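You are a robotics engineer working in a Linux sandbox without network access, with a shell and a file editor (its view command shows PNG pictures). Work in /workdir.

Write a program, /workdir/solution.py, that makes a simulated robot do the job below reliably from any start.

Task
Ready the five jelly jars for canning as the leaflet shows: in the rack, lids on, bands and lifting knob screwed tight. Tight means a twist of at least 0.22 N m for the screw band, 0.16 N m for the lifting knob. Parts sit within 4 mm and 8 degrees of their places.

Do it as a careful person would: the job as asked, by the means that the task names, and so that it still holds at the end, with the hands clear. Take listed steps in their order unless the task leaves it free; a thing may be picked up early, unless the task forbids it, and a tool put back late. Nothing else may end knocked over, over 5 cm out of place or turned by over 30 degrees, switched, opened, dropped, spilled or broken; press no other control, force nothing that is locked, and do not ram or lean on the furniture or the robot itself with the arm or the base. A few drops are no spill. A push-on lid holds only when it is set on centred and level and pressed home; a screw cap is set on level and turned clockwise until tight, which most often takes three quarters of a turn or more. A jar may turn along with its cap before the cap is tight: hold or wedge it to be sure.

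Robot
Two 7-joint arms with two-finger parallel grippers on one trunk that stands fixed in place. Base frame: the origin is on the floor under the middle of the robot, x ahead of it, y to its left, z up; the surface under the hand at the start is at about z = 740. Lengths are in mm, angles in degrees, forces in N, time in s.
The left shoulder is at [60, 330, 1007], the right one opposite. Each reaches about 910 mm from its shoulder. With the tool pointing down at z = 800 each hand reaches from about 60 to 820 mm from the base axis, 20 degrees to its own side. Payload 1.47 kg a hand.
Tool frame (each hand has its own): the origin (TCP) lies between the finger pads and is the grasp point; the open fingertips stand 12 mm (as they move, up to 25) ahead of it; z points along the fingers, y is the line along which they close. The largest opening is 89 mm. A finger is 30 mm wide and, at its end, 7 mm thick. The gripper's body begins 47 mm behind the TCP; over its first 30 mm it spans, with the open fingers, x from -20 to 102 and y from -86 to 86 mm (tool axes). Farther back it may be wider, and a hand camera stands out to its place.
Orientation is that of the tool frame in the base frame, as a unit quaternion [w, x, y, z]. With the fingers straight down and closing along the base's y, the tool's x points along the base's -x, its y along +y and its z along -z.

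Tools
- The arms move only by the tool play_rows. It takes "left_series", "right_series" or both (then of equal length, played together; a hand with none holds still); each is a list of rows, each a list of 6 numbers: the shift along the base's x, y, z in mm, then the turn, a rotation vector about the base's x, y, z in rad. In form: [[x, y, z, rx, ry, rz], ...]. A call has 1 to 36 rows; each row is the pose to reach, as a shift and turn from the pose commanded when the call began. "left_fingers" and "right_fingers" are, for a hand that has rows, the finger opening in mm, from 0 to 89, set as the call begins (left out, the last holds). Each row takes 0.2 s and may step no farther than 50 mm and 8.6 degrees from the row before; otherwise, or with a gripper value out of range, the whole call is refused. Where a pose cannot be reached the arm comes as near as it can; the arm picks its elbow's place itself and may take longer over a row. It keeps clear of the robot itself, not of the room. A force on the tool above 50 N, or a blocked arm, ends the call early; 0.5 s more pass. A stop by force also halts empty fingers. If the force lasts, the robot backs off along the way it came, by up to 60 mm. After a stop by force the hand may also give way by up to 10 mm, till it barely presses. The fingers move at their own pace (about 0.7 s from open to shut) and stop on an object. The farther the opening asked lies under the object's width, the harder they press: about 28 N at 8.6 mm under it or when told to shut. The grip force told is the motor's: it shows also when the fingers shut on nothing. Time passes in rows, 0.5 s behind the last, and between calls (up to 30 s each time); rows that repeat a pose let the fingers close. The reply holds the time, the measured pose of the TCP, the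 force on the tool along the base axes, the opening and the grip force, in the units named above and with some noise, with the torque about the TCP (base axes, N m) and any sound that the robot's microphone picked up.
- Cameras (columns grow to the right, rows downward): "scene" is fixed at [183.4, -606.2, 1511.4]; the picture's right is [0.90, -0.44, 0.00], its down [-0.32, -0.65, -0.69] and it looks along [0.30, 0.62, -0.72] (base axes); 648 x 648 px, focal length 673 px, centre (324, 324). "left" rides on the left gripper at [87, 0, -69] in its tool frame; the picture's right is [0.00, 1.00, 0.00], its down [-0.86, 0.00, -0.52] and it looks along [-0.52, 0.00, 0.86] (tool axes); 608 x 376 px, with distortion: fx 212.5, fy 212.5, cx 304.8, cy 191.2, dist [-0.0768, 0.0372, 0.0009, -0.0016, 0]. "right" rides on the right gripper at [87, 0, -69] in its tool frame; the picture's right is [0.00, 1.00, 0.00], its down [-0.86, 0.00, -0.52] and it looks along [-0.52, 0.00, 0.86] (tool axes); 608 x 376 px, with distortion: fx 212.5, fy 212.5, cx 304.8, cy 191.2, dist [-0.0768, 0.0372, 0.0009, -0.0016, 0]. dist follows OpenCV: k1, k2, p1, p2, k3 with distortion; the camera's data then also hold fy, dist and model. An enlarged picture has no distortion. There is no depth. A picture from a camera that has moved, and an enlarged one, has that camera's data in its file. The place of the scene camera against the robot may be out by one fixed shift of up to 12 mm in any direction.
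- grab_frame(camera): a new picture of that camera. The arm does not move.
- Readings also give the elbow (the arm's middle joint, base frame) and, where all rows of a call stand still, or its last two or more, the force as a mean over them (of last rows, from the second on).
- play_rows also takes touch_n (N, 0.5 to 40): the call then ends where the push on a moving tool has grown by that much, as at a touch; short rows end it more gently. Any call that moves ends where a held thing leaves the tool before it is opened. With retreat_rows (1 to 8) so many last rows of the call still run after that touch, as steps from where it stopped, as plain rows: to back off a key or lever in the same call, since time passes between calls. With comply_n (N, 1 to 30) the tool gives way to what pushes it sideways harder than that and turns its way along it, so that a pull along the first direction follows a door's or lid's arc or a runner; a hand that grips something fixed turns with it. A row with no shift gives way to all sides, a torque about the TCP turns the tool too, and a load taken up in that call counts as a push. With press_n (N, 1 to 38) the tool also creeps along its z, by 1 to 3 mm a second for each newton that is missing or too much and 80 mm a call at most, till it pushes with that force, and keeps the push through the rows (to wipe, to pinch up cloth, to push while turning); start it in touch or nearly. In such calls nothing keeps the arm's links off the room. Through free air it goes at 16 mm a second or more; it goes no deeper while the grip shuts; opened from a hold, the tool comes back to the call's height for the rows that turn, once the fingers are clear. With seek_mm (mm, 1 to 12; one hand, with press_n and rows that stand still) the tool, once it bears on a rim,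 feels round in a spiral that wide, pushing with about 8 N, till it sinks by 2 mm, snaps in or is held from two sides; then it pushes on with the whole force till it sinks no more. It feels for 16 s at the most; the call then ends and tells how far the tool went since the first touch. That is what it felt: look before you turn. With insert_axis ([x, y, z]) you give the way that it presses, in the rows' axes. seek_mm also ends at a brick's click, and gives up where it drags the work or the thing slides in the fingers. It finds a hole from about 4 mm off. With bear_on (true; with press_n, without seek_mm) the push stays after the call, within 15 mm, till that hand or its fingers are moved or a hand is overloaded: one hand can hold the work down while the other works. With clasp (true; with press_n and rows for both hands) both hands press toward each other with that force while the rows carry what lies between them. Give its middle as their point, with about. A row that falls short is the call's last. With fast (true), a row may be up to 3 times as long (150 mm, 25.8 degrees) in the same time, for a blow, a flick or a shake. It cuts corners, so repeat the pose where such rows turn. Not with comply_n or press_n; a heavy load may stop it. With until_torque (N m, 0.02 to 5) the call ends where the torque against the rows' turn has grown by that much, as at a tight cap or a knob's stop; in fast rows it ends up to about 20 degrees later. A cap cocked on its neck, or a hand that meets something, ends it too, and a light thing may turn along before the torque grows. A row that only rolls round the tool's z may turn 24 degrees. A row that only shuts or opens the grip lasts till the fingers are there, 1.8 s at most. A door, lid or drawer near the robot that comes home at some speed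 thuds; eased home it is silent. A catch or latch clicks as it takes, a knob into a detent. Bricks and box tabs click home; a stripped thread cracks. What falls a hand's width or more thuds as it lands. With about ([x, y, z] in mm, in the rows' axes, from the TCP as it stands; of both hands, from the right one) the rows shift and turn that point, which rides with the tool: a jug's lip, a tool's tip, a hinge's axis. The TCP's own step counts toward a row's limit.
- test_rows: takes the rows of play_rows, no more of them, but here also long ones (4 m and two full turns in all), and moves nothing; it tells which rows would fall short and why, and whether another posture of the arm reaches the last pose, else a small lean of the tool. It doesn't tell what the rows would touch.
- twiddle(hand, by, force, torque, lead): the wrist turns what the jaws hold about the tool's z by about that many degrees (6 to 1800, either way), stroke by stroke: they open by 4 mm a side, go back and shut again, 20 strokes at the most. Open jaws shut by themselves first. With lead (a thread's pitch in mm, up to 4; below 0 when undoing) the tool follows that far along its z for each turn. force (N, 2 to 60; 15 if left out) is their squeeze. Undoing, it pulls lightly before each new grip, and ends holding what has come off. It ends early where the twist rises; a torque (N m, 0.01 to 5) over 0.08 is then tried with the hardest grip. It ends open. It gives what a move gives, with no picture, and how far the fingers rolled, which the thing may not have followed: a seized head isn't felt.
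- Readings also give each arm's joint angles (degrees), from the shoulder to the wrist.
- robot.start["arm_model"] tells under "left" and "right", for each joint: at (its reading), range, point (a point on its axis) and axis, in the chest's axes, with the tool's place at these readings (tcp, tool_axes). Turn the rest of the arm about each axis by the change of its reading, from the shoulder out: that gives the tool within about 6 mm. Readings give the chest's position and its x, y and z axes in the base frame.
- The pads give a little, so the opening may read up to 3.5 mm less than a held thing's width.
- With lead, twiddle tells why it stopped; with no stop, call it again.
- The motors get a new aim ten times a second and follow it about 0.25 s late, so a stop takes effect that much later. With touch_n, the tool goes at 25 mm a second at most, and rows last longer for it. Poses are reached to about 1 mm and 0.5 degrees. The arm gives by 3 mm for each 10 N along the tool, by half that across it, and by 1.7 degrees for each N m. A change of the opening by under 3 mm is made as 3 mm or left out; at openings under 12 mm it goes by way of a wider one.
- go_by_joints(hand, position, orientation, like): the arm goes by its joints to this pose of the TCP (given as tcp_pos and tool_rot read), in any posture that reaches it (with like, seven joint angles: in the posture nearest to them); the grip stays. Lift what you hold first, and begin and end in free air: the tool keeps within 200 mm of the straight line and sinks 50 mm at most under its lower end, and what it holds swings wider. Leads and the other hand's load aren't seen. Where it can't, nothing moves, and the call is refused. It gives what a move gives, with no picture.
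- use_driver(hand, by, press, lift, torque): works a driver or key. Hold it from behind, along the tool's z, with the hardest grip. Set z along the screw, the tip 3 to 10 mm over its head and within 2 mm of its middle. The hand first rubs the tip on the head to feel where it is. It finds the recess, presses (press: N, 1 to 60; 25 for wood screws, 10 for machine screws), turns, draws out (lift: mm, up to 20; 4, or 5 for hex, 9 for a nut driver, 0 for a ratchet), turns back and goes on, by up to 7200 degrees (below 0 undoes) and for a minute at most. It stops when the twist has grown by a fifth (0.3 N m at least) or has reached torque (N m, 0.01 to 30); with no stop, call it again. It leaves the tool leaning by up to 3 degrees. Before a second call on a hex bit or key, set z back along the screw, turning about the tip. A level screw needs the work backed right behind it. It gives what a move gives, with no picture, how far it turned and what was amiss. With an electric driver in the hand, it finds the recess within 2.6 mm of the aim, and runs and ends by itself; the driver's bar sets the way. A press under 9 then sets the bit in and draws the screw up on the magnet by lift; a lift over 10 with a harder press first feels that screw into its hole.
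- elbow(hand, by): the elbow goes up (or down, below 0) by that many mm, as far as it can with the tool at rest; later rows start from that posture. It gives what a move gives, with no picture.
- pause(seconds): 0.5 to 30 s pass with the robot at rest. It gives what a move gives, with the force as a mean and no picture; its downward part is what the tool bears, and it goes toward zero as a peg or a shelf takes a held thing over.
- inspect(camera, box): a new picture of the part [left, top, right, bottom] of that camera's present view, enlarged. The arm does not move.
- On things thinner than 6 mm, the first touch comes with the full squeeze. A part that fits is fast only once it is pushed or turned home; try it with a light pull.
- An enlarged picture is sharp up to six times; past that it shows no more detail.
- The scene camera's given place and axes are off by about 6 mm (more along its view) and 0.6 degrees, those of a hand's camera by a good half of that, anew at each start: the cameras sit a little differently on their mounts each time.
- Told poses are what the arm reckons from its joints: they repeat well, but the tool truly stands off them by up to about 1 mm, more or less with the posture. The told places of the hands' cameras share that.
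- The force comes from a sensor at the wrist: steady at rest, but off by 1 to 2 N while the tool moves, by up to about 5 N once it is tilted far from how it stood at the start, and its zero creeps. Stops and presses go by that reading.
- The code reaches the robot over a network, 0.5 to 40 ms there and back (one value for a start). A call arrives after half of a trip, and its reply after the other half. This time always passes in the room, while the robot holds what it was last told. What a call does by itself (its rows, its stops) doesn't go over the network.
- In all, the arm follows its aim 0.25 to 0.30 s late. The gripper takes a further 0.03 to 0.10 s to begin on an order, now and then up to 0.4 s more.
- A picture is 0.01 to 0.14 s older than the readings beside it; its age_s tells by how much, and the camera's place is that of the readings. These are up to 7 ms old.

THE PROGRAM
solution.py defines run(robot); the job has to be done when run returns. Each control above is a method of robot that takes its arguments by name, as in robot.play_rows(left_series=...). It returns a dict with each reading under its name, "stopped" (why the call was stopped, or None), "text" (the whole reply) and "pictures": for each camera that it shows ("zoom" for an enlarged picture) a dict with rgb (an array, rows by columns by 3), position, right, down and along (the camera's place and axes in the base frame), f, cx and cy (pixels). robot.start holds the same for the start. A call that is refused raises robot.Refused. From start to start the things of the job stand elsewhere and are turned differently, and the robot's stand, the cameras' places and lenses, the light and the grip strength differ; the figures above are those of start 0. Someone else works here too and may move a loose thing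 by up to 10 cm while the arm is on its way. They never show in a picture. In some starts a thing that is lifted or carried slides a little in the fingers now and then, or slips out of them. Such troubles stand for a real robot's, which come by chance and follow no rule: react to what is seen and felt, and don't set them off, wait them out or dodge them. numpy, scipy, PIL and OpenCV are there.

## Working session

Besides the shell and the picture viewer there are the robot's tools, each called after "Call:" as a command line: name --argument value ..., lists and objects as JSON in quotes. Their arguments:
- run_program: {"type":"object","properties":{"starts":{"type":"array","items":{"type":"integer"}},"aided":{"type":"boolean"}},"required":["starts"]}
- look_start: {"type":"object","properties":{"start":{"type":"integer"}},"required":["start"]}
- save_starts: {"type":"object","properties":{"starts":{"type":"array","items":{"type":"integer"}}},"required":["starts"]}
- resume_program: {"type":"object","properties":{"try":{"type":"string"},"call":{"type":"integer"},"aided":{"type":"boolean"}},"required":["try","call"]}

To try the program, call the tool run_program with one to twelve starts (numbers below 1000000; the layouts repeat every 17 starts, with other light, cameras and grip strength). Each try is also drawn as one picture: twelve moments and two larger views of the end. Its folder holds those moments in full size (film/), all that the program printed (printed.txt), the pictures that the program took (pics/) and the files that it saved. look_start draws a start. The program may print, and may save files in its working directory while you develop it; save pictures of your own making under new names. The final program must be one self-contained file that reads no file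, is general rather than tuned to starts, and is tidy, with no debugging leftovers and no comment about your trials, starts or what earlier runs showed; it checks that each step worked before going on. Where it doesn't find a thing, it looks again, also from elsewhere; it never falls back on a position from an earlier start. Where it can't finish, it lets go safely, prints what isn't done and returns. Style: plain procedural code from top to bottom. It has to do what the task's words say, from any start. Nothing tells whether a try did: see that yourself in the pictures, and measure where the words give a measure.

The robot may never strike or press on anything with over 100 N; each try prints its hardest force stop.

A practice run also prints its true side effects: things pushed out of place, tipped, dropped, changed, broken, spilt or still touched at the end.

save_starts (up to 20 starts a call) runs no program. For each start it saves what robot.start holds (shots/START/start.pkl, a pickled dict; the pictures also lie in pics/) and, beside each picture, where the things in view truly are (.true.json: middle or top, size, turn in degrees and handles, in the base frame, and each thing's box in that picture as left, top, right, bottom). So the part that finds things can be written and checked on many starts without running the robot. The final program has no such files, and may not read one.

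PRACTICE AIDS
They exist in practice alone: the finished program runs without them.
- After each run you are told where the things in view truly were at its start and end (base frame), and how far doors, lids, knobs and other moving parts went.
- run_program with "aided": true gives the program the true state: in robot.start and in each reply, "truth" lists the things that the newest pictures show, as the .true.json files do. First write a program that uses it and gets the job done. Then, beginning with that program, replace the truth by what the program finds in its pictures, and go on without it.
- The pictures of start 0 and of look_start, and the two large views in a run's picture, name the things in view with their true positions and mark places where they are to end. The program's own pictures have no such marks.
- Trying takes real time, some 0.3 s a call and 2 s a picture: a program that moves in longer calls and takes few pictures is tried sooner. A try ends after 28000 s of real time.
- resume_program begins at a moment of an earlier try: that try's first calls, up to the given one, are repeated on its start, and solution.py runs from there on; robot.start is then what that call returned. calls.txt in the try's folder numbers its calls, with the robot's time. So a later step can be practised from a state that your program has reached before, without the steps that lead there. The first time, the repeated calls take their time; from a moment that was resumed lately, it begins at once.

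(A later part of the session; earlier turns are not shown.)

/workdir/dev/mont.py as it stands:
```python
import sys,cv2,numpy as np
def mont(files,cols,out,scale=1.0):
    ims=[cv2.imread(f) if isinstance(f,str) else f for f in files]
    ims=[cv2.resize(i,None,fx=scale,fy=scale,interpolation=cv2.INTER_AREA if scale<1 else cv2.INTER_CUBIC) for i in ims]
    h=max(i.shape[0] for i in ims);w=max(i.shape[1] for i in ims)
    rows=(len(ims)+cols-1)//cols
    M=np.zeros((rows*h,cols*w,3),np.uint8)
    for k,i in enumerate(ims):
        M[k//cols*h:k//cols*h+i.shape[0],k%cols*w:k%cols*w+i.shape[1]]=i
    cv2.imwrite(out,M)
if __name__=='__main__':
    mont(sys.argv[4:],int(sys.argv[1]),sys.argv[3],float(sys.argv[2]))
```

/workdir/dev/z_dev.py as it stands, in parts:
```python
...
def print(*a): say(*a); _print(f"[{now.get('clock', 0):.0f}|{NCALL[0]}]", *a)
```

```bash
cd /workdir; cat src/e_rims.py src/i_find.py
```

```text
# ---------------------------------------------------------------- measuring round parts

# The circles that a part shows, as (radius, depth below its top, weight). A jar's third one is the jelly.
RIMS = {"jar": ((24.55, 0, 0.3), (21.35, 0, 0.2), (21.25, 8.8, 0.5)),
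        "lid": ((24.1, 0, 1.0),),
        "band": ((29.0, 0, 0.5), (20.3, 0, 0.5)),
        "upturned lid": ((24.6, 3, 0.5), (20.7, 3, 0.5)),
        "upturned band": ((28.7, 0, 0.35), (26.2, 1.5, 0.25), (20.3, 14, 0.4))}

# The share of its circles that must be found to be sure of a part whose tilt and height are not known.
SURE = {"jar": 0.72, "lid": 0.78, "band": 0.72, "upturned lid": 0.7, "upturned band": 0.64}


def in_plane(middle, axis, places):
    """Points of the plane square to this axis, given as complex offsets from its middle."""
    u, v, _ = tipping(UP, axis).T
    return middle + places.real[..., None] * u + places.imag[..., None] * v


def axes_around(axis, *tilts):
    """This axis, and others all round it at these angles."""
    frame = tipping(UP, axis)
    return [axis] + [frame @ turned(towards(a), tilt) @ UP
                     for tilt in tilts for a in np.linspace(0, 360, int(tilt), endpoint=False)]


def search_rims(kind, view, top, axes, within, rises):
    """The few poses near this one at which the edges in the picture best form the part's circles."""
    pixels_per_mm = view["f"] / np.linalg.norm(top - camera_pose(view)[0])
    soft = cv2.GaussianBlur(view["rgb"], (0, 0), 0.3 * pixels_per_mm)
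    square = offsets(within + RIMS[kind][0][0] + 3, 1.0)
    seen = visible(view, in_plane(top, axes[0], square))
    poses = []
    for axis, rise in itertools.product(axes, rises):
        grid = in_plane(top + rise * axes[0], axis, square)
        fields = {depth: edge_field(sample(soft, project(view, grid - depth * axis)), seen)
                  for depth in {depth for _, depth, _ in RIMS[kind]}}
        score = sum(weight * roundness(fields[depth], radius, 1.0) for radius, depth, weight in RIMS[kind])
        score = score * (np.abs(square) <= within) - 0.003 * angle_between(axis, axes[0])
        poses.append((score.max(), grid[np.unravel_index(score.argmax(), score.shape)], axis))
    return [pose[1:] for pose in sorted(poses, key=lambda pose: -pose[0])[:5]]


def edge_rays(view, middle, axis, radius, width, innermost):
    """Rays through the edge near each point of a circle, and how clear those edges are (0 to 1)."""
    spokes = np.exp(1j * np.radians(np.arange(0, 360, 2.0)))
    across = np.arange(-width - 0.8, width + 0.81, 0.1)
    points = in_plane(middle, axis, spokes[:, None] * (radius + across))
    profile = np.sqrt(sample(view["rgb"], project(view, points)) + 10)
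    slope = np.linalg.norm(ndimage.gaussian_filter(profile, (1, 2, 0), (0, 1, 0), mode="nearest"), axis=-1)
    crests = slope * (slope == ndimage.maximum_filter1d(slope, 5, axis=1)) * (np.abs(across) <= width)
    if innermost:
        best = (crests > np.maximum(0.04, 0.3 * crests.max(1, keepdims=True))).argmax(1)
    else:
        best = (crests * np.exp(-(across / width) ** 2)).argmax(1)
    pick = (np.arange(len(spokes)), best)
    return points[pick] - camera_pose(view)[0], ramp(crests[pick], 0.02, 0.08) * visible(view, points[pick])


def trace_rims(kind, view, top, axis, level):
    """Refines a pose on the edges, if level then only sideways. First gives the share of the circles found."""
    frame, origin = tipping(UP, axis), camera_pose(view)[0]
    q = first = np.r_[top, 0.0, 0.0]
    stiffness = [0.02, 0.02, 5, 200, 200] if level else [0.02, 0.02, 0.02, 0.5, 0.5]

    def circle(q, depth=0.0):
        axis = frame @ unit([q[3], q[4], 1.0])
        return q[:3] - depth * axis, axis

    def misses(q):
        rows = []
        for (radius, depth, _), (rays, clear) in zip(RIMS[kind], edges):
            middle, axis = circle(q, depth)
            hits = origin + rays * ((middle - origin) @ axis / (rays @ axis))[:, None]
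            rows.append((np.linalg.norm(hits - middle, axis=1) - radius) * clear)
        return np.array(rows)

    def loss(q):
        return np.r_[0.25 * width * np.tanh(misses(q).ravel() / (0.25 * width)), stiffness * (q - first)]

    for width in (2.0, 1.5, 1.0, 1.0):
        edges = [edge_rays(view, *circle(q, depth), radius, width, kind == "lid") for radius, depth, _ in RIMS[kind]]
        q = least_squares(loss, q, x_scale=[1, 1, 1, 0.04, 0.04], max_nfev=15).x
    clear = np.array([clear for _, clear in edges])
    found = np.mean(clear * (np.abs(misses(q)) < (0.6 if kind == "lid" else 0.4) * clear), 1)
    return float(found @ [weight for _, _, weight in RIMS[kind]]), *circle(q)


def measure(kind, view, top, within, axes=None, rises=(0,), least=0.42):
    """The exact pose of a jar, lid or band near this point, or None if the view shows no such part.

    Without axes to try, it is taken to stand level with its top at this height.
    """
    guesses = search_rims(kind, view, top, axes or [UP], within, rises)
    share, top, axis = max((trace_rims(kind, view, *guess, not axes) for guess in guesses), key=lambda fit: fit[0])
    return (top, axis) if share > least and not (kind == "lid" and open_jar(view, top)) else None


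def open_jar(view, top):
    """Whether what looks like a lid here is the mouth of a jar."""
    face = sample(view["rgb"], project(view, in_plane(top - 4 * UP, UP, offsets(10, 1.0))))
    mouth = at_height(top, world["table"] + PLACED["jar"])
    if colours(face)["jelly"].mean() > 0.25:
        return True
    return abs(top[2] - mouth[2]) < 12 and bool(measure("jar", view, mouth, 8, least=0.5))


def measure_toppled(view, middle):
    """The pose of a jar that lies on its side near this point, seen from above; None if there is none."""
    middle, square = at_height(middle, world["table"] + 31), offsets(48, 1.0)
    grid = in_plane(middle, UP, offsets(80, 1.0))
    flat = cv2.GaussianBlur(sample(view["rgb"], project(view, grid)), (0, 0), 0.7)
    red, green, blue = np.moveaxis(flat + 4, -1, 0)
    body = ramp(blue / green, 0.8, 0.95) * ramp(green / np.median(green), 0.85, 0.65)
    neck = ramp(green / red, 0.8, 0.95) * (1 - body)
    fits = []
    for way in range(0, 360, 3):
        place = square / np.exp(1j * np.radians(way))
        along, across = place.real, np.abs(place.imag)
        jelly = (np.abs(along + 2) < 30) & (across < 24.5)
        around = (np.abs(along + 2) < 38) & (across < 32) & ~jelly
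        mouth = (np.abs(along - 34) < 4) & (across < 20)
        score = spread(body, jelly / jelly.sum() - around / around.sum()) + 0.3 * spread(neck, mouth / mouth.sum())
        fits.append((score.max(), way, grid[np.unravel_index(score.argmax(), score.shape)]))
    score, way, middle = max(fits, key=lambda fit: fit[0])
    reversed_score = max(fit[0] for fit in fits if abs(nearest_angle(fit[1] - way, 0)) > 90)
    return (middle + 36 * towards(way), towards(way)) if score > max(0.6, reversed_score + 0.17) else None


# ---------------------------------------------------------------- finding things

def survey(robot, aside=0.0):
    """Pictures of the whole table, taken by both hands side by side."""
    park_both(robot)
    views = []
    for x, y, lean in ((400, 460, 12), (520, 460, 22), (650, 460, 28), (650, 170, 40), (520, 170, 22), (400, 170, 12)):
        goals = {hand: np.array([x, y * side + aside, world["table"] + 245]) for hand, side in SIDE.items()}
        play(robot, {hand: route(hand, [(goal, attitude(0, lean))]) for hand, goal in goals.items()}, 89)
        views += [look(robot, hand) for hand in SIDE]
    return views


def note_rack(rack):
    world["rack"] = np.r_[rack[:3], nearest_angle(rack[3], world["rack"][3], 72)]


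def sight_rack(robot, hand):
    """Finds the rack from where the hand is; gives the view and its holes, or None."""
    middle = rack_point(PLATE)
    view = look(robot, hand, middle, 135)
    match = match_holes(view, middle)
    if match is None:
        middle = spot_rack([look(robot, hand)], middle, (180, 180))
        if middle is None:
            return None
        view = look(robot, hand, middle, 135)
        match = match_holes(view, middle)
    if match is None:
        return None
    note_rack(match[2])
    return view, match


def find_rack(robot, hand):
    """Measures where the rack stands, looking from several sides if need be."""
    slant = 10 if held else 31
    for turn, lean, height in ((0, 15, 200), (-50, 10, 260), (50, 10, 260), (0, 30, 300)):
        rotation = attitude(outward(hand, rack_point(0)) + turn, lean)
        travel(robot, hand, *viewpoint(hand, rack_point(PLATE), rotation, height, slant))
        if sight_rack(robot, hand):
            return
    raise Trouble("the rack can't be seen")


def calibrate(robot, hand):
    """Finds out how the camera sits on this hand, from the rack's holes seen from five sides."""
    take_turn(robot, hand)
    for _ in range(4):
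        sightings = []
        for turn, lean, aside in ((-125, 0, 0), (-60, 10, 80), (0, 30, 0), (60, 10, -80), (125, 0, 0)):
            rotation = attitude(outward(hand, rack_point(0)) + turn, lean)
            travel(robot, hand, *viewpoint(hand, rack_point(PLATE) + aside * rotation[:, 1], rotation, 175))
            sightings.append(sight_rack(robot, hand))
        sightings = [sighting for sighting in sightings if sighting]
        if len(sightings) >= 4:
            mount, rack, misfit = fit_mount(sightings)
            if misfit < 1.5:
                cameras[hand]["mount"] = mount
                note_rack(rack)
                return
        find_rack(robot, hand)
    raise Trouble(f"the {hand} camera can't be calibrated")


def take_stock(kind, views, middle, half):
    """Adds the parts of this kind that the views show, laid out or fallen, as far as some are missing."""
    least, heights = {"jar": (0.2, (69, 45)), "lid": (0.3, (24, 6)), "band": (0.25, (19, 12)),
                      "knob": (0.3, (27, 17))}[kind]
    for height in heights:
        if len(known(kind)) == wanted(kind):
            return
        for score, top in spot(kind, views, middle, half, height):
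            tried = [rotation for place, rotation in vain_looks if apart(place, top) < 25]
            new = all(apart(top, middle_of(part)) > 30 for part in loose) and apart(top, rack_point(0)) > PLATE_RADIUS
            if new and score > least and len(tried) < 3 and len(known(kind)) < wanted(kind):
                note_part(kind, at_height(top, world["table"] + LAID_OUT[kind]), avoid=tried)


def search_table(robot, kind):
    """Looks over the table again if a part of this kind is missing."""
    for aside in (70, -70, 0):
        if len(known(kind)) < wanted(kind):
            take_stock(kind, survey(robot, aside), TABLE_MIDDLE, TABLE_HALF)
        if known(kind):
            return
    raise Trouble(f"no {kind} is found")


# The ways that a round part may lie: its shape from above, the tilts to try, and the heights of its top.
LIES = {"jar": [("jar", (7, 13), (71, 75, 79))],
        "lid": [("upturned lid", (8, 16), (6, 12)), ("lid", (), (26,)), ("lid", (8, 16), (6, 12, 26))],
        "band": [("upturned band", (7, 13), (14, 18, 22)), ("band", (7, 13), (14, 18, 22))]}


def locate_round(robot, hand, part):
    """The pose of a jar, lid or band near where it was last seen, or None; notes which way up it lies."""
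    kind, top = part["kind"], part["top"]
    view = look(robot, hand, top, 55)
    if part["exact"]:
        if kind == "lid" and level(part) and not lies_flat(kind, top):
            return measure(kind, view, top, 6)
        return measure(part["shape"], view, top, 6, [part["axis"]], (0, -4, 4))
    for shape, tilts, heights in LIES[kind]:
        rises = world["table"] + np.array(heights) - top[2]
        if found := measure(shape, view, top, 18, tilts and axes_around(UP, *tilts), rises, SURE[shape]):
            part["shape"] = shape
            if shape == "lid" and not lies_flat(kind, found[0]) and angle_between(found[1], UP) < 7:
                return measure(kind, view, at_height(found[0], world["table"] + LAID_OUT[kind]), 8)  # on its peg
            return found
    if kind == "jar":
        middle = at_height(middle_of(part), world["table"] + 31)
        travel(robot, hand, *viewpoint(hand, middle, attitude(outward(hand, middle), 25), 190, 25))
        return measure_toppled(look(robot, hand, middle, 90), middle)
    return None


def circle_knob(robot, hand, middle):
    """The pose of the knob near this point, measured from three sides, or None."""
    height, views = max(140, middle[2] - world["table"] + 80), []
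    for turn, lean in ((-75, 0), (0, 20), (75, 0)):
        travel(robot, hand, *viewpoint(hand, middle, attitude(outward(hand, middle) + turn, lean), height), fingers=89)
        views.append(look(robot, hand, middle, 50))
    return measure_knob(views, middle)


def locate_knob(robot, hand, part):
    """The pose of the knob near where it was last seen, or None; notes which way up it lies."""
    if part["exact"]:  # one look tells whether it is still there
        head = part["top"] - KNOB_HEAD / 2 * part["axis"]
        found = measure_knob([look(robot, hand, head, 50)], head)
        still_there = found and apart(found[0] - KNOB_HEAD / 2 * found[1], head) < 6
        return (part["top"], part["axis"]) if still_there else None
    found = circle_knob(robot, hand, part["top"] - 22 * part["axis"])
    part["shape"] = "upturned knob" if found and found[1][2] < -0.7 else "knob"
    return (found[0] - KNOB_HEAD * found[1], -found[1]) if upturned(part) else found


def examine(robot, hand, part):
    """Measures a loose part. If it has gone, looks for it round about."""
    rotation = pose(hand)[1]
    found = (locate_knob if part["kind"] == "knob" else locate_round)(robot, hand, part)
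    if found:
        about_level = angle_between(found[1], UP) < (7 if part["kind"] == "knob" else 3)
        part.update(top=found[0], axis=UP if about_level else found[1], exact=True)
        return True
    forget(part)
    middle, views = middle_of(part), []
    vain_looks.append((middle, rotation))
    for turn in (-30, 30):
        travel(robot, hand, *viewpoint(hand, middle, attitude(outward(hand, middle) + turn, 20), 230, 20))
        views.append(look(robot, hand))
    take_stock(part["kind"], views, middle, (170, 170))
    return False


def look_over(robot, part):
    """Measures a loose part with the hand on its side; tells whether it is there."""
    hand = "left" if part["top"][1] > 0 else "right"
    take_turn(robot, hand)
    rotation = attitude(outward(hand, part["top"]) + 35 * (len(part["avoid"]) % 3 - 1), 15)
    travel(robot, hand, *viewpoint(hand, part["top"], rotation, safe_height()), fingers=89)
    return examine(robot, hand, part)
```

```bash
cd /workdir; cat src/g_move.py src/h_plan.py
```

```text
# ---------------------------------------------------------------- moving the arms

def call(control, **arguments):
    reply = control(**arguments)
    now.update(reply)
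    return reply


def pose(hand):
    w, x, y, z = now[hand + "_tool_rot"]
    return np.array(now[hand + "_tcp_pos"], float), Rotation.from_quat([x, y, z, w]).as_matrix()


def other(hand):
    return "left" if hand == "right" else "right"


def attitude(yaw, lean=0.0):
    """Fingers down, with the camera on the side of this bearing and the fingertips leaned toward it."""
    return turned(UP, yaw + 180) @ turned([0, 1, 0], lean) @ np.diag([-1.0, 1.0, -1.0])


def shoulder(hand):
    return np.array([60.0, 330.0 * SIDE[hand], 1007.0])


def outward(hand, point):
    return bearing(point - shoulder(hand))


def heading(hand, position, rotation):
    """The yaw of a tool pose, counted the way that the wrist gets there."""
    return nearest_angle(bearing(rotation[:, 1]) + 90, outward(hand, position))


def spare_reach(hand, position, rotation):
    """How much farther the arm could stretch in this pose."""
    wrist = position - 247 * rotation[:, 2] - shoulder(hand)
    along = wrist @ rotation[:, 2]
    return 632 - float(np.hypot(along, np.linalg.norm(wrist - along * rotation[:, 2]) - 76))


def safe_height(kind=None):
    """How high above the table the fingers, or a part of this kind in them, clear the post."""
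    return POST_TOP + {"jar": 80.0, "knob": 55.0}.get(kind, 45.0)


def route(hand, stops, step=45.0):
    """Poses a row apart from where the hand is through these poses: slow with a load, slower down among things."""
    position, rotation = pose(hand)
    poses = []
    for goal, goal_rotation in stops:
        sinking = goal[2] < min(position[2], world["table"] + safe_height(held.get("kind"))) - 2
        pace = min(step, 12.0 if sinking else 25.0 if held else step)
        yaw = heading(hand, position, rotation)
        swing = heading(hand, goal, goal_rotation) - yaw
        tilt = Rotation.from_matrix(rotation.T @ turned(UP, -swing) @ goal_rotation)
        turn = abs(swing) + np.degrees(tilt.magnitude())
        count = int(max(np.linalg.norm(goal - position) / pace, turn / 8)) + 1
        for share in np.r_[np.arange(1, count + 1) / count, 1.0]:
            poses.append((position + share * (goal - position),
                          turned(UP, share * swing) @ rotation @ (tilt ** share).as_matrix()))
        position, rotation = goal, goal_rotation
    return poses


def play(robot, routes, fingers=None, **options):
    """Plays each hand's poses; tells whether something stopped them."""
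    count = max(len(poses) for poses in routes.values())
    bases = {hand: pose(hand) for hand in routes}
    for rows in np.array_split(np.arange(count), (count + 21) // 22):
        arguments = {}
        for hand, poses in routes.items():
            chunk = [poses[min(row, len(poses) - 1)] for row in rows]
            position, rotation = bases[hand]
            arguments[hand + "_series"] = [
                np.r_[p - position, Rotation.from_matrix(r @ rotation.T).as_rotvec()].tolist() for p, r in chunk]
            if fingers is not None:
                arguments[hand + "_fingers"] = float(fingers)
            bases[hand] = chunk[-1]
        if call(robot.play_rows, **arguments, **options)["stopped"]:
            return True
    return False


def move(robot, hand, *stops, fingers=None, step=45.0):
    """Goes through these poses in free air, and makes up for a miss at the last one."""
    goal, goal_rotation = stops[-1]
    for way, leeway in ((stops, 1.5), (stops[-1:], 5.0)):
        if play(robot, {hand: route(hand, way, step)}, fingers):
            raise Trouble(f"the {hand} hand was stopped on its way")
        position, rotation = pose(hand)
        if np.linalg.norm(position - goal) < leeway and np.trace(rotation.T @ goal_rotation) > 3 - leeway / 1000:
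            return
    raise Trouble(f"the {hand} hand fell short")


def feel(robot, hand, goal, step=2.0, force=4.0):
    """Goes straight and slowly to this point; tells whether it touched something before."""
    return play(robot, {hand: route(hand, [(goal, pose(hand)[1])], step)}, touch_n=force)


def set_fingers(robot, hand, opening, **options):
    rows = [[0.0] * 6] * 2
    call(robot.play_rows, **{hand + "_series": rows, hand + "_fingers": float(opening)}, **options)
    return now[hand + "_finger_gap"]


def travel(robot, hand, position, rotation, fingers=None):
    """Goes to a pose by way of the safe height."""
    height = world["table"] + safe_height(held.get("kind"))
    start, start_rotation = pose(hand)
    stops = [(at_height(start, height), start_rotation)] if start[2] < height else []
    stops += [(at_height(position, height), rotation)] if position[2] < height else []
    move(robot, hand, *stops, (position, rotation), fingers=fingers)


def rise(robot, hand, height):
    position, rotation = pose(hand)
    if position[2] < world["table"] + height:
        play(robot, {hand: route(hand, [(at_height(position, world["table"] + height), rotation)])})


def go_by_joints(robot, hand, position, rotation, like):
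    x, y, z, w = Rotation.from_matrix(rotation).as_quat()
    try:
        call(robot.go_by_joints, hand=hand, position=position.tolist(), orientation=[w, x, y, z], like=like)
    except robot.Refused as refusal:
        raise Trouble(f"the {hand} arm can't take up its posture") from refusal


def park(robot, hand):
    """Takes the arm to its own side, above all things, with the elbow up."""
    position, rotation = np.array([380.0, 480.0 * SIDE[hand], world["table"] + 250]), attitude(0, 10)
    if np.linalg.norm(pose(hand)[0] - position) > 10:
        rise(robot, hand, 200)
        go_by_joints(robot, hand, position, rotation, [-20, -25, 0, 145, 0, 45, -20])


def sideways(hand):
    return angle_between(pose(hand)[1][:, 2], -UP) > 60


def park_both(robot):
    for hand in sorted(SIDE, key=sideways):
        park(robot, hand)


def take_turn(robot, hand):
    """Makes room for this hand, and sets its elbow right if that has wandered."""
    world["hand"] = hand
    if abs(now[hand + "_joint angles"][2]) > 45 or any(map(sideways, SIDE)):
        park_both(robot)
    park(robot, other(hand))


def near_hand():
    """The hand on the rack's side."""
    return "left" if world["rack"][1] >= 0 else "right"


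# ---------------------------------------------------------------- taking pictures

def picture_axes(picture):
    return np.stack([picture["right"], picture["down"], picture["along"]], 1).astype(float)


def note_cameras(start):
    for hand in SIDE:
        picture, (position, rotation) = start["pictures"][hand], pose(hand)
        cameras[hand] = {"mount": ((picture["position"] - position) @ rotation, np.zeros(3)),
                         "axes": rotation.T @ picture_axes(picture), "f": picture["f"],
                         "size": np.array(picture["rgb"].shape[1::-1], float)}


def look(robot, hand, point=None, half=0.0):
    """A picture by this hand's camera: all of its view, or enlarged to this far around a point."""
    camera = cameras[hand]
    middle = extent = camera["size"] / 2
    if point is not None:
        position, rotation = pose(hand)
        local = ((point - position) @ rotation - camera["mount"][0]) @ camera["axes"]
        extent = extent * np.clip(camera["f"] * half / local[2] / extent[1], 0.2, 1.0)
        middle = np.clip(middle + camera["f"] * local[:2] / local[2], extent, camera["size"] - extent)
    box = np.r_[middle - extent, middle + extent].astype(int).tolist()
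    picture = call(robot.inspect, camera=hand, box=box)["pictures"]["zoom"]
    axes = picture_axes(picture)
    return {"hand": hand, "rgb": picture["rgb"].astype(np.float32), "f": picture["f"], "axes": axes,
            "middle": np.array([picture["cx"], picture["cy"]]), "tool": axes @ camera["axes"].T,
            "tcp": pose(hand)[0], "gap": now[hand + "_finger_gap"]}


def viewpoint(hand, point, rotation, height, slant=31.0):
    """A pose at this height, within reach, whose camera sees the point this far off the tool's axis."""
    ray = rotation @ turned([0, 1, 0], -slant) @ UP
    eye = rotation @ cameras[hand]["mount"][0]
    position = point - eye + ray * (world["table"] + height + eye[2] - point[2]) / ray[2]
    while spare_reach(hand, position, rotation) < 3:
        position = position - 5 * towards(outward(hand, position))
    return position, rotation


# ---------------------------------------------------------------- the loose parts

def note_part(kind, top, axis=UP, exact=False, avoid=()):
    """Its shape tells whether the part is upturned; avoid lists the tool turns that were tried on it."""
    loose.append({"kind": kind, "shape": kind, "top": top, "axis": axis, "exact": exact, "avoid": list(avoid)})


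def forget(part):
    loose[:] = [each for each in loose if each is not part]


def known(kind):
    return [part for part in loose if part["kind"] == kind]


def wanted(kind):
    """How many loose parts of this kind there must be."""
    return 1 if kind == "knob" else sum(layers <= LAYERS.index(kind) for layers in filled)


def middle_of(part):
    return part["top"] - part["axis"] * SIZE[part["kind"]][1] / 2


def level(part):
    return part["axis"][2] == 1


def toppled(part):
    return part["axis"][2] < 0.7


def upturned(part):
    return part["shape"] != part["kind"]


def lies_flat(kind, top):
    """Whether this is a lid on the table or a board, where it offers only its thin rim."""
    return kind == "lid" and top[2] < world["table"] + 21


def cup_under(part):
    """The cup that a badly seated part lies in or on, or None."""
    return next((cup for cup in range(5) if apart(part["top"], rack_point(0, cup)) < 30), None)


# ---------------------------------------------------------------- choosing grips

# Per kind: how far behind the fingertips the part is held, how far below its top, and the gap that closes on it.
GRIP = {"jar": (8.0, 30.0, 40.0), "lid": (5.0, 2.5, 42.0), "band": (4.0, 8.5, 45.0), "knob": (9.0, 12.0, 0.0)}
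LEANS = (0, 8, 15, 22, 30)  # of the tool against the part's axis
WAYS = list(itertools.product(SIDE, LEANS))


def opening_for(kind):
    return SIZE[kind][0] + 13


@functools.cache
def gripper_points(opening):
    """Points that fill the gripper, in the tool frame, as it closes from this opening."""
    inner, tip = opening / 2, finger_reach(opening - 13)
    linkage = np.interp(opening, [0, 55, 89], [62, 76, 86])
    blocks = [(-15, 15, inner, inner + 8, tip - 8, tip), (-15, 15, inner, inner + 15, tip - 41, tip - 8),
              (-14, 14, inner + 8, (inner + 15 + linkage) / 2, -40, -26), (-14, 14, inner + 8, linkage, -70, -44),
              (-21, 28, 0, 50, -80, -49), (-37, 37, 0, 45, -250, -130), (-57, -34, 0, 25, -120, -85),
              (30, 75, 0, 13, -105, -80), (75, 108, 0, 13, -100, -68)]
    points = np.concatenate([np.stack(np.meshgrid(*[np.linspace(low, high, int((high - low) / 11) + 2)
                                                    for low, high in np.reshape(block, (3, 2))]), -1).reshape(-1, 3)
                             for block in blocks])
    return np.concatenate([points, points * [1, -1, 1]])


def obstacles(skip_part=None, skip_cup=None, at_least=0):
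    """All that stands on the table, as upright cylinders (x, y, top, radius); cups count with at_least layers."""
    things = [(*rack_point(PLATE), PLATE_RADIUS), (*rack_point(POST_TOP), 5.0)]
    things += [(*top, 19.0) for top in stands]
    for cup in range(5):
        things.append((*rack_point(CUP_TOP, cup), 32.5))
        layers = max(filled[cup], at_least)
        if layers and cup != skip_cup:
            things.append((*rack_point(PLACED[LAYERS[layers - 1]], cup), 29.0))
    for part in loose:
        if part is not skip_part:
            width, height = SIZE[part["kind"]]
            slant = np.hypot(*part["axis"][:2])
            for share in (0.25, 0.75) if toppled(part) else (0.5,):
                top = at_height(part["top"] - share * height * part["axis"], part["top"][2] + slant * width / 2)
                things.append((*top, width / 2 + 2))
    return np.array(things)


def clearance(points, things):
    """How far these points keep from the cylinders and from the leaflet, which leans back from its foot."""
    low = points[points[:, 2] < world["table"] + POST_TOP + 20]
    near = things[np.hypot(*(things[:, :2] - points[0, :2]).T) < 280 + things[:, 3]]
    beside = np.hypot(low[:, None, 0] - near[:, 0], low[:, None, 1] - near[:, 1]) - near[:, 3]
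    gaps = np.hypot(np.maximum(beside, 0), np.maximum(low[:, None, 2] - near[:, 2], 0))
    leaflet = np.interp(points[:, 1], *world["leaflet"]) + 0.45 * (points[:, 2] - world["table"]) - points[:, 0]
    return min(gaps.min(initial=30.0), leaflet.min())


def stance(hand, kind, top, axis, lean, things, avoid=(), closing=(0, 0, 0)):
    """The best tool pose for holding a part at this pose with this lean, as (cost, position, rotation).

    Tool turns like those to avoid cost more, and so does a line of closing other than the given one.
    """
    width, height = SIZE[kind]
    inset, depth, _ = GRIP[kind]
    slant, aside, (cosine, sine, _) = np.hypot(*axis[:2]), 0.0, np.abs(towards(lean))
    floor = max(world["table"], top[2] - height * axis[2] - slant * width / 2)
    if lies_flat(kind, top):  # it is pinched where the fingertips come down on the surface
        aside, floor = np.clip(lean, -10, 10), floor - 10
        depth = height - inset * cosine - (15 - abs(aside)) * sine
    elif kind == "lid":
        floor -= 12
    elif kind == "band":
        depth = min(depth, height - 2.5 - inset * cosine - 15 * sine)
    above = world["table"] + safe_height(kind)
    points = gripper_points(opening_for(kind))
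    best = (np.inf, None, None)
    for yaw in (bearing(axis) if slant > 0.5 else outward(hand, top)) + np.array(sorted(range(-180, 180, 15), key=abs)):
        rotation = tipping(UP, axis) @ attitude(yaw, lean)
        position = top - depth * axis + rotation @ [aside, 0, inset - finger_reach(width)]
        spare = min(spare_reach(hand, at_height(position, z), rotation) for z in (position[2], above))
        turn = heading(hand, position, rotation) - outward(hand, position)
        cost = (turn / 100) ** 2 + (angle_between(-rotation[:, 2], UP) / 14) ** 2 + max(0, 20 - spare) / 15
        cost += 20 * np.linalg.norm(np.cross(rotation[:, 1], closing)) ** 2
        if spare < 0 or abs(turn) > 125 or cost >= best[0]:
            continue
        placed = position + points @ rotation.T
        lift = max(0.0, floor + 1.5 - placed[:, 2].min())
        room = clearance(placed + lift * UP, things)
        cost += 0.5 * lift + (max(0, 14 - room) / 4) ** 2 + 5 * sum(np.trace(rotation.T @ r) > 2.8 for r in avoid)
        if room > 2 and lift < 7.5 and cost < best[0]:
            best = (cost, position + lift * UP, rotation)
    return best


def pick_stance(hand, part, lean):
    things = obstacles(part, cup_under(part))
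    return stance(hand, part["kind"], part["top"], part["axis"], lean, things, part["avoid"])


def put_costs(kind):
    """The cups that still lack this kind of part, and the cost of reaching each in each of the ways."""
    layer = LAYERS.index(kind)
    cups = [cup for cup in range(5) if filled[cup] <= layer]
    return cups, np.array([[stance(hand, kind, rack_point(PLACED[kind], cup), UP, lean,
                                   obstacles(None, cup, layer + 1))[0] for hand, lean in WAYS] for cup in cups])


def choose(kind):
    """Which part goes to which cup next, by which hand and with which lean; None if no part can go as it lies."""
    parts = [part for part in known(kind) if not toppled(part) and not upturned(part)]
    parts = [part for part in parts if cup_under(part) is not None] or parts
    if not parts:
        return None
    picks = np.array([[pick_stance(hand, part, lean)[0] for hand, lean in WAYS] for part in parts])
    cups, puts = put_costs(kind)
    totals = np.minimum(picks[:, None] + puts[None], 1000.0)
    pairs = [(p, c, totals[p, c].argmin()) for p, c in zip(*linear_sum_assignment(totals.min(-1)))]
    pairs = [pair for pair in pairs if totals[pair] < 1000]
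    if not pairs:
        return None
    p, c, way = max(pairs, key=lambda pair: (parts[pair[0]]["exact"], WAYS[pair[2]][0] == world["hand"], -totals[pair]))
    return parts[p], cups[c], *WAYS[way]
```

```bash
cd /workdir; cut -c1-170 runs/050_start86/calls.txt | head -70; ls runs/050_start86 runs/050_start86/pics | head -80; cat dev/mk.sh dev/res.sh; ls dev
```

```text
1 2.9 s go_by_joints
2 5.9 s go_by_joints
3 6.8 s play_rows
4 6.8 s inspect
5 6.9 s inspect
6 8.2 s play_rows
7 8.2 s inspect
8 8.3 s inspect
9 9.8 s play_rows
10 9.8 s inspect
11 9.8 s inspect
12 12.0 s play_rows
13 12.0 s inspect
14 12.0 s inspect
15 13.6 s play_rows
16 13.6 s inspect
17 13.6 s inspect
18 15.0 s play_rows
19 15.0 s inspect
20 15.0 s inspect
21 17.3 s go_by_joints
22 22.2 s play_rows
23 22.2 s inspect
24 25.1 s play_rows
25 25.1 s inspect
26 28.2 s play_rows
27 28.2 s inspect
28 31.1 s play_rows
29 31.1 s inspect
30 34.0 s play_rows
31 34.0 s inspect
32 35.0 s play_rows
33 38.4 s go_by_joints
34 42.1 s play_rows
35 42.1 s inspect
36 45.0 s play_rows
37 45.0 s inspect
38 48.0 s play_rows
39 48.1 s inspect
40 51.1 s play_rows
41 51.1 s inspect
42 54.0 s play_rows
43 54.0 s inspect
44 59.4 s play_rows
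45 62.2 s go_by_joints
46 65.5 s play_rows
47 65.6 s inspect
48 67.4 s play_rows
49 69.6 s play_rows
50 70.9 s play_rows
51 73.4 s play_rows
52 75.4 s play_rows
53 77.1 s play_rows
54 77.1 s inspect
55 77.2 s inspect
56 77.2 s inspect
57 78.7 s play_rows
58 79.7 s play_rows
59 82.5 s go_by_joints
60 86.1 s play_rows
61 86.1 s inspect
62 88.1 s play_rows
63 88.1 s inspect
64 91.2 s play_rows
65 91.3 s inspect
66 93.8 s play_rows
67 93.8 s inspect
68 97.0 s play_rows
69 97.0 s inspect
70 100.1 s play_rows
runs/050_start86:
calls.txt
film
film.png
pics
printed.txt
solution.py

runs/050_start86/pics:
000_left.json
000_left.png
000_right.json
000_right.png
000_scene.json
000_scene.png
005_zoom.json
005_zoom.png
006_zoom.json
006_zoom.png
008_zoom.json
008_zoom.png
009_zoom.json
009_zoom.png
011_zoom.json
011_zoom.png
012_zoom.json
012_zoom.png
015_zoom.json
015_zoom.png
016_zoom.json
016_zoom.png
018_zoom.json
018_zoom.png
019_zoom.json
019_zoom.png
021_zoom.json
021_zoom.png
022_zoom.json
022_zoom.png
026_zoom.json
026_zoom.png
029_zoom.json
029_zoom.png
031_zoom.json
031_zoom.png
034_zoom.json
034_zoom.png
036_zoom.json
036_zoom.png
041_zoom.json
041_zoom.png
044_zoom.json
044_zoom.png
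046_zoom.json
046_zoom.png
049_zoom.json
049_zoom.png
051_zoom.json
051_zoom.png
057_zoom.json
057_zoom.png
066_zoom.json
066_zoom.png
067_zoom.json
067_zoom.png
068_zoom.json
068_zoom.png
074_zoom.json
074_zoom.png
077_zoom.json
077_zoom.png
079_zoom.json
079_zoom.png
082_zoom.json
082_zoom.png
084_zoom.json
084_zoom.png
088_zoom.json
088_zoom.png
090_zoom.json
#!/bin/sh
cd /workdir; cat src/*.py dev/z_dev.py "$@" > solution.py && python -m py_compile solution.py
#!/bin/sh
# dev/res.sh RUN STATE: builds solution.py for resuming at that state
cd /workdir; python - "$@" <<'P'
import sys,glob
f=glob.glob(f'runs/{sys.argv[1]}*/state_{sys.argv[2]}_*.pkl')[0]; n=int(f.split('_')[-1][:-4])
open('tmp/resume.py','w').write(f'RESUME = ({n}, {open(f,"rb").read()!r})\n'); print(f,n)
P
shift 2; dev/mk.sh tmp/resume.py "$@"
ba.py
base.py
collect1.py
ed.py
kin.py
lib.py
mk.sh
mont.py
res.sh
show.py
sum.py
t_bare.py
t_cal.py
t_col.py
t_face.py
t_hem.py
t_hold.py
t_jelly.py
t_knobtiles.py
t_kshape.py
t_kv.py
t_leaf.py
t_lid.py
t_lid2.py
t_lid3.py
t_lid4.py
t_meas.py
t_plan.py
t_rack.py
t_radii.py
t_rims.py
t_spot.py
t_tiles.py
t_up.py
t_up2.py
t_up3.py
t_x.py
vis0.py
x_knobviews.py
x_turn.py
z_dev.py
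```

```bash
cd /workdir; cat dev/z_dev.py tmp/stop.py tmp/stopk.py; cat dev/lib.py | head -60
```

```text
# ================= development logging
import pickle, time, traceback
np.set_printoptions(precision=1, suppress=True, linewidth=200)
VIEWS = []
def say(*a): print(f"[{now.get('clock', 0):.0f}|{NCALL[0]}]", *a)
NCALL = [0]
def _wrap(name, before=None, after=None):
    inner = globals()[name]
    def outer(*a, **k):
        if before: before(*a, **k)
        r = inner(*a, **k)
        if after: after(r, *a, **k)
        return r
    globals()[name] = outer
def _truth(kind, top):
    ts = [t for t in now.get('truth', []) if t['name'].endswith(kind)]
    return min(ts, key=lambda t: np.linalg.norm(np.array(t['centre']) - top)) if ts else None
def _call(r, control, **k):
    NCALL[0] += 1
    odd = [l for l in r['text'].split('\n') if any(w in l for w in ('reach', 'sound', 'heard', 'left the', 'slip', 'short', 'itself', 'clear', 'gave', 'give'))]
    if odd or (r['stopped'] and 'touch_n' not in k and 'until_torque' not in k): say('  !!', r['stopped'], ' | '.join(odd)[:260])
def _look(v, robot, hand, point=None, half=0):
    VIEWS.append({**v, 'rgb': cv2.imencode('.jpg', v['rgb'].astype(np.uint8), [1, 97])[1], 'n': NCALL[0], 'P': point, 'mount': cameras[hand]['mount'], 'truth': now.get('truth'), 'held': dict(held)})
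SH = [0]; DEPTH = [0]; SN = []
_wrap('search_rims', after=lambda r, *a: SN.append(len(r)))
def _trace(r, *a): SH.append(r[0])
def _knob(r, views, middle): say('   knob', len(views), round(max(SH[-9:])), r and (r[0], r[1] * 100)); SH.clear()
def _measure(r, kind, view, top, within, axes=None, rises=(0,), least=0):
    DEPTH[0] -= 1; n = SN.pop(); q = max(SH[-n:]); del SH[-n:]
    if DEPTH[0] and r is None: return
    s = f"   {kind} {view['hand'][0]} {'free' if axes else 'level'} q{q:.2f} "
    if r is None: say(s + f"NOT FOUND near {top}"); return
    kind = kind.split()[-1]; t = _truth(kind, r[0]); s += f"{r[0]} d{r[0]-top} tilt {angle_between(r[1], UP):.1f}"
    if t: s += f" err {r[0] - r[1] * SIZE[kind][1] / 2 - t['centre']} t{t['tilt']}"
    say(s)
def _rack(r, robot, hand):
    t = _truth('rack', rack_point(0))
    say('   rack', hand[0], None if r is None else len(r[1][1]), world['rack'], (world['rack'][:2] - t['centre'][:2], t['yaw']) if t else '')
def _feel(r, robot, hand, goal, **k): say('   feel', r, pose(hand)[0] - goal, now[hand + '_ft_force'])
_wrap('call', after=_call); _wrap('look', after=_look); _wrap('trace_rims', after=_trace); _wrap('measure', before=lambda *a, **k: DEPTH.__setitem__(0, DEPTH[0] + 1), after=_measure)
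_wrap('trace_knob', after=_trace); _wrap('measure_knob', after=_knob)
_wrap('twist', after=lambda r, robot, hand, d, step, **k: k and say('   twist', d, bool(r), pose(hand)[0], round(heading(hand, *pose(hand))), now[hand + '_ft_force'], 'T', torque(hand), torque(other(hand)), now[hand + '_finger_gap'], pose(other(hand))[0], now[other(hand) + '_ft_force']))
_wrap('play', after=lambda r, robot, routes, *a, **k: len(routes) == 2 and not a and say('   both', *[(pose(h)[0] - routes[h][-1][0], now[h + '_ft_force']) for h in routes]))
_wrap('holding', after=lambda r, hand: r or not held or say('   NOT holding', now[hand + '_finger_gap']))
_wrap('measure_toppled', after=lambda r, v, m: say('   toppled', r, (lambda t: t and (t['centre'], t['yaw'], t['tilt']))(_truth('jar', m))))
_wrap('plan_setting_right', after=lambda r, part, places: say('right', part['shape'], part['top'], part['axis'] * 100, len(places), r and (r[:2], r[2][0], r[2][1], 'tool', r[2][2][:, 2] * 100)))
_wrap('centre_lid', before=lambda robot, part: say('centre lid', cup_under(part), part['top'] - rack_point(80, cup_under(part))))
_wrap('turn_over', after=lambda r, *a: say('   turned over'))
_wrap('set_down', after=lambda r, robot, hand, *a: say('   set down', np.array(now[hand + '_joint angles']).astype(int)))
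_wrap('set_fingers', after=lambda r, robot, hand, o, **k: k and say('   pinch', r, pose(hand)[0], now[hand + '_ft_force']))
_wrap('gripped', after=lambda r, hand, kind: r or say('   NOT gripped', kind, now[hand + '_finger_gap'], now[hand + '_grasp_force']))
_wrap('turn_rack', before=lambda robot, hand, holder, cup, end: say('turn', cup, round(cup_angle(cup)), end), after=lambda r, robot, hand, holder, *a: say('   turned', now[hand + '_ft_force'], now[holder + '_ft_force'], pose(holder)[0], np.array(now[holder + '_joint angles']).astype(int)))
_wrap('sight_rack', after=_rack); _wrap('feel', after=_feel)
_wrap('fit_mount', after=lambda r, s: say('mount', r[0][0], np.degrees(r[0][1]), r[1], round(r[2], 2)))
_wrap('take_stock', after=lambda r, kind, *a: say('stock', kind, [p['top'][:2].astype(int).tolist() for p in loose if p['kind'] == kind]))
_wrap('spot_leaflet', after=lambda r, v: say('leaflet', r[1][::10].astype(int)))
_wrap('pick', before=lambda robot, hand, part, lean: say('pick', part['kind'], hand, lean), after=lambda r, robot, hand, *a: say('   gap', now[hand + '_finger_gap'], now[hand + '_grasp_force'], np.array(now[hand + '_joint angles']).astype(int)))
_wrap('put', before=lambda robot, hand, cup, lean: say('put', cup))
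_wrap('see_held', before=lambda robot, hand: held.update(was=(held['top'], held['axis'])), after=lambda r, robot, hand: say('   held moved', held['top'] - held['was'][0], round(angle_between(held['axis'], held['was'][1]), 1)))
def snapshot(): return pickle.dumps((cameras, world, [{**p, 'views': [], 'exact': p['exact'] and p['kind'] != 'knob'} for p in loose], stands, filled, [], tight))
def restore(blob):
    c, w, l, s, f, v, t = pickle.loads(blob); cameras.update(c); world.update(w); loose[:] = l; stands[:] = s; filled[:] = f; tight.update(t)
    for p in loose:
        p.setdefault('shape', p['kind'])
def _snap(tag):
    open(f'state_{tag}_{NCALL[0]}.pkl', 'wb').write(snapshot()); say('== state', tag)
_wrap('take_in_scene', after=lambda r, robot: _snap('scene')); 
LAST = [None]
def _step(r, robot):
    key = (min(filled), len(tight))
    if key != LAST[0]: LAST[0] = key; _snap('%d%d' % key)
_wrap('next_step', after=_step)
_nc = note_cameras
def note_cameras(start):
    if 'RESUME' in globals(): restore(RESUME[1]); NCALL[0] = RESUME[0]
    else: _nc(start)
_run = run
def run(robot):
    try: (globals().get('dev_run') or _run)(robot)
    except Exception: say(traceback.format_exc()); print(traceback.format_exc()[-300:])
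    finally: pickle.dump(VIEWS, open('views.pkl', 'wb')); say('END', filled)
LOG = open('log.txt', 'w'); _print = print
def say(*a): _print(f"[{now.get('clock', 0):.0f}|{NCALL[0]}]", *a, file=LOG, flush=True)
def print(*a): say(*a); _print(f"[{now.get('clock', 0):.0f}|{NCALL[0]}]", *a)
_ns = next_step
def next_step(robot):
    if min(filled) >= STOP_AT: raise SystemError('enough')
    _ns(robot)
STOP_AT = 1
def tighten_one(robot): raise SystemError('enough')
import glob,pickle,sys,os,time
sys.path.insert(0,'/workdir/dev')
from mont import mont
for _f in sorted(glob.glob('/workdir/src/[a-x]_*.py')): exec(compile(open(_f).read(),_f,'exec'))
NOM=np.array([[0,1,0],[-.856,0,-.5169],[-.5169,0,.856]]).T
def load(run):
    L,T=pickle.load(open(run+'/log.pkl','rb'))
    for h in SIDE: cameras[h]={'mount':(np.array([87,0,-69.]),np.zeros(3))}
    V=[]
    for l in L:
        c=l['cam']; A=np.stack([c['right'],c['down'],c['along']],1)
        V.append(dict(hand=l['hand'],rgb=c['rgb'].astype(np.float32),axes=A,tool=A@NOM.T,tcp=l['p'],f=c['f'],middle=np.array([c['cx'],c['cy']]),gap=89,tag=l['tag'],truth=l['truth'],P=l['P']))
    if os.path.exists(run+'/mount.pkl') and not os.environ.get('RAW'):
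        for h,m in pickle.load(open(run+'/mount.pkl','rb')).items(): cameras[h]['mount']=m
    return V,T
RUNS=sorted(glob.glob('/workdir/runs/02[23]_start*'))
def views(run):
    run=sorted(glob.glob(f'/workdir/runs/{run}*'),key=len)[0]; out={}
    for v in pickle.load(open(run+'/views.pkl','rb')):
        v['rgb']=cv2.imdecode(v['rgb'],1).astype(np.float32); out[v['n']]=v
    return out
def use(v):
    cameras.setdefault(v['hand'],{})['mount']=v['mount']; return v
def tile(v,txt=''):
    im=v['rgb'][...,::-1].astype(np.uint8).copy(); cv2.putText(im,f"{v['n']} {txt}",(2,20),0,.7,(0,255,0),2); return im
```

```bash
cd /workdir; python - <<'P'
import sys; sys.path.insert(0,'dev')
from PIL import Image
import glob
fs=sorted(glob.glob('runs/050_start86/pics/*_zoom.png'))
print(len(fs), [f[-12:-9] for f in fs[22:60]])
ims=[Image.open(f).convert('RGB').resize((400,248)) for f in fs[22:38]]
W=Image.new('RGB',(1600,992))
for i,m in enumerate(ims): W.paste(m,((i%4)*400,(i//4)*248))
W.save('tmp/m86.png')
P
```

```text
387 ['057', '066', '067', '068', '074', '077', '079', '082', '084', '088', '090', '093', '095', '098', '100', '110', '113', '115', '122', '123', '126', '134', '136', '138', '146', '147', '149', '157', '159', '162', '170', '171', '173', '181', '183', '185', '192', '193']
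```

View /workdir/tmp/m86.png

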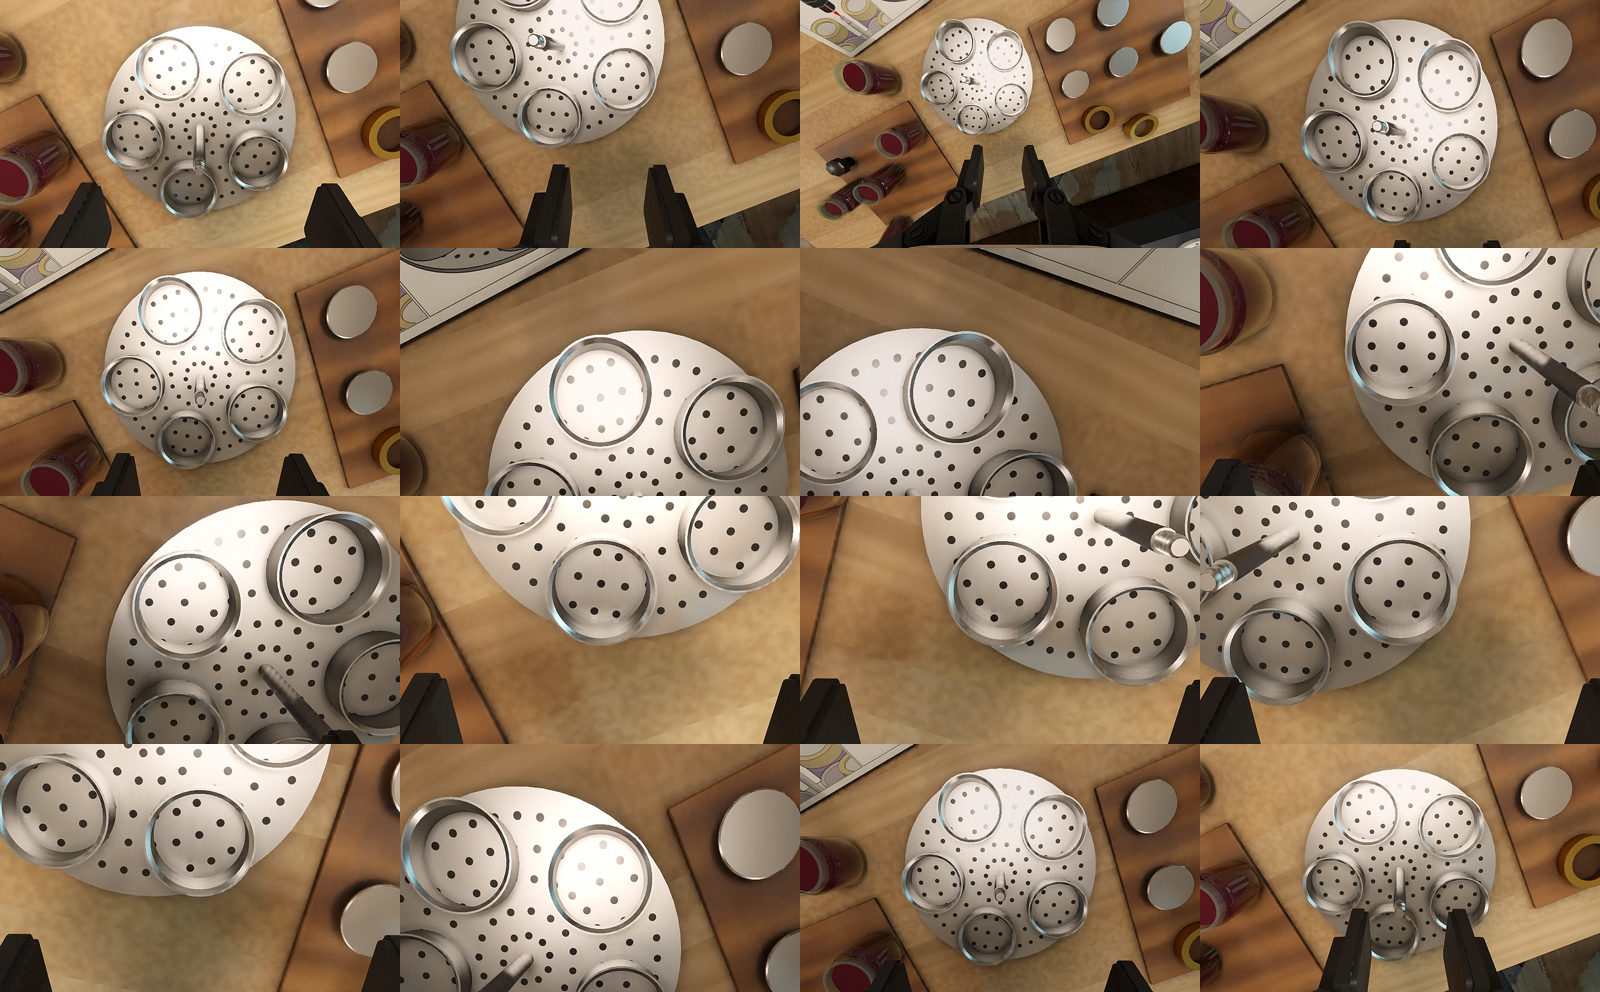

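```bash
cd /workdir; cat > tmp/stop0.py <<'P'
def choose(kind): raise SystemError('enough')
P
dev/mk.sh tmp/stop0.py
```

```text
(no output)
```

Call:
run_program --starts '[86]' --aided true

```text
start 86: the program ran to its end; ended at 106 s after 70 calls; force stops 0; side effects: none; picture: runs/051_start86/film.png
truly, at the start (base frame, mm): canner rack middle [697.0, 36.0, 799.0], turned -89.0 degrees; plum jelly jar middle [680.0, 398.0, 783.0], turned -90.0 degrees; flat jar lid middle [695.0, -129.0, 763.0], turned -90.0 degrees; plum jelly jar middle [680.0, 310.0, 783.0], turned -90.0 degrees; flat jar lid middle [696.0, -217.0, 763.0], turned -90.0 degrees; plum jelly jar middle [744.0, 207.0, 783.0], turned 92.0 degrees; flat jar lid middle [696.0, -305.0, 763.0], turned -90.0 degrees; plum jelly jar middle [858.0, 196.0, 776.0], turned 23.0 degrees; flat jar lid middle [783.0, -129.0, 763.0], turned -90.0 degrees; plum jelly jar middle [537.0, 391.0, 780.0], turned -127.0 degrees; flat jar lid middle [784.0, -217.0, 763.0], turned -90.0 degrees; screw band middle [606.0, -155.0, 755.0], turned -89.0 degrees; screw band middle [549.0, -237.0, 752.0], turned -154.0 degrees; screw band middle [592.0, -401.0, 748.0], turned 10.0 degrees; screw band middle [661.0, 523.0, 748.0], turned -32.0 degrees; screw band middle [528.0, 204.0, 752.0], turned 163.0 degrees
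truly, at the end (base frame, mm): canner rack middle [684.0, 45.0, 800.0], turned -87.0 degrees; plum jelly jar middle [680.0, 398.0, 783.0], turned -90.0 degrees; flat jar lid middle [695.0, -129.0, 763.0], turned -90.0 degrees; plum jelly jar middle [680.0, 310.0, 783.0], turned -90.0 degrees; flat jar lid middle [696.0, -217.0, 763.0], turned -90.0 degrees; plum jelly jar middle [744.0, 207.0, 783.0], turned 92.0 degrees; flat jar lid middle [696.0, -305.0, 763.0], turned -90.0 degrees; plum jelly jar middle [858.0, 196.0, 776.0], turned 23.0 degrees; flat jar lid middle [783.0, -129.0, 763.0], turned -90.0 degrees; plum jelly jar middle [537.0, 391.0, 780.0], turned -127.0 degrees; flat jar lid middle [784.0, -217.0, 763.0], turned -90.0 degrees; screw band middle [606.0, -155.0, 755.0], turned -89.0 degrees; screw band middle [549.0, -237.0, 752.0], turned -154.0 degrees; screw band middle [592.0, -401.0, 748.0], turned 10.0 degrees; screw band middle [661.0, 523.0, 748.0], turned -32.0 degrees; screw band middle [528.0, 204.0, 752.0], turned 163.0 degrees
[106|70] , LAYERS[min(filled)])
    ~~~~~~~~~^^^^^^^^^^^^^^^^^^^^^^^^^^^^
  File "solution.py", line 1675, in bring_one
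    choice = choose(kind)
  File "solution.py", line 1812, in choose
    def choose(kind): raise SystemError('enough')
                      ^^^^^^^^^^^^^^^^^^^^^^^^^^^
SystemError: enough
```

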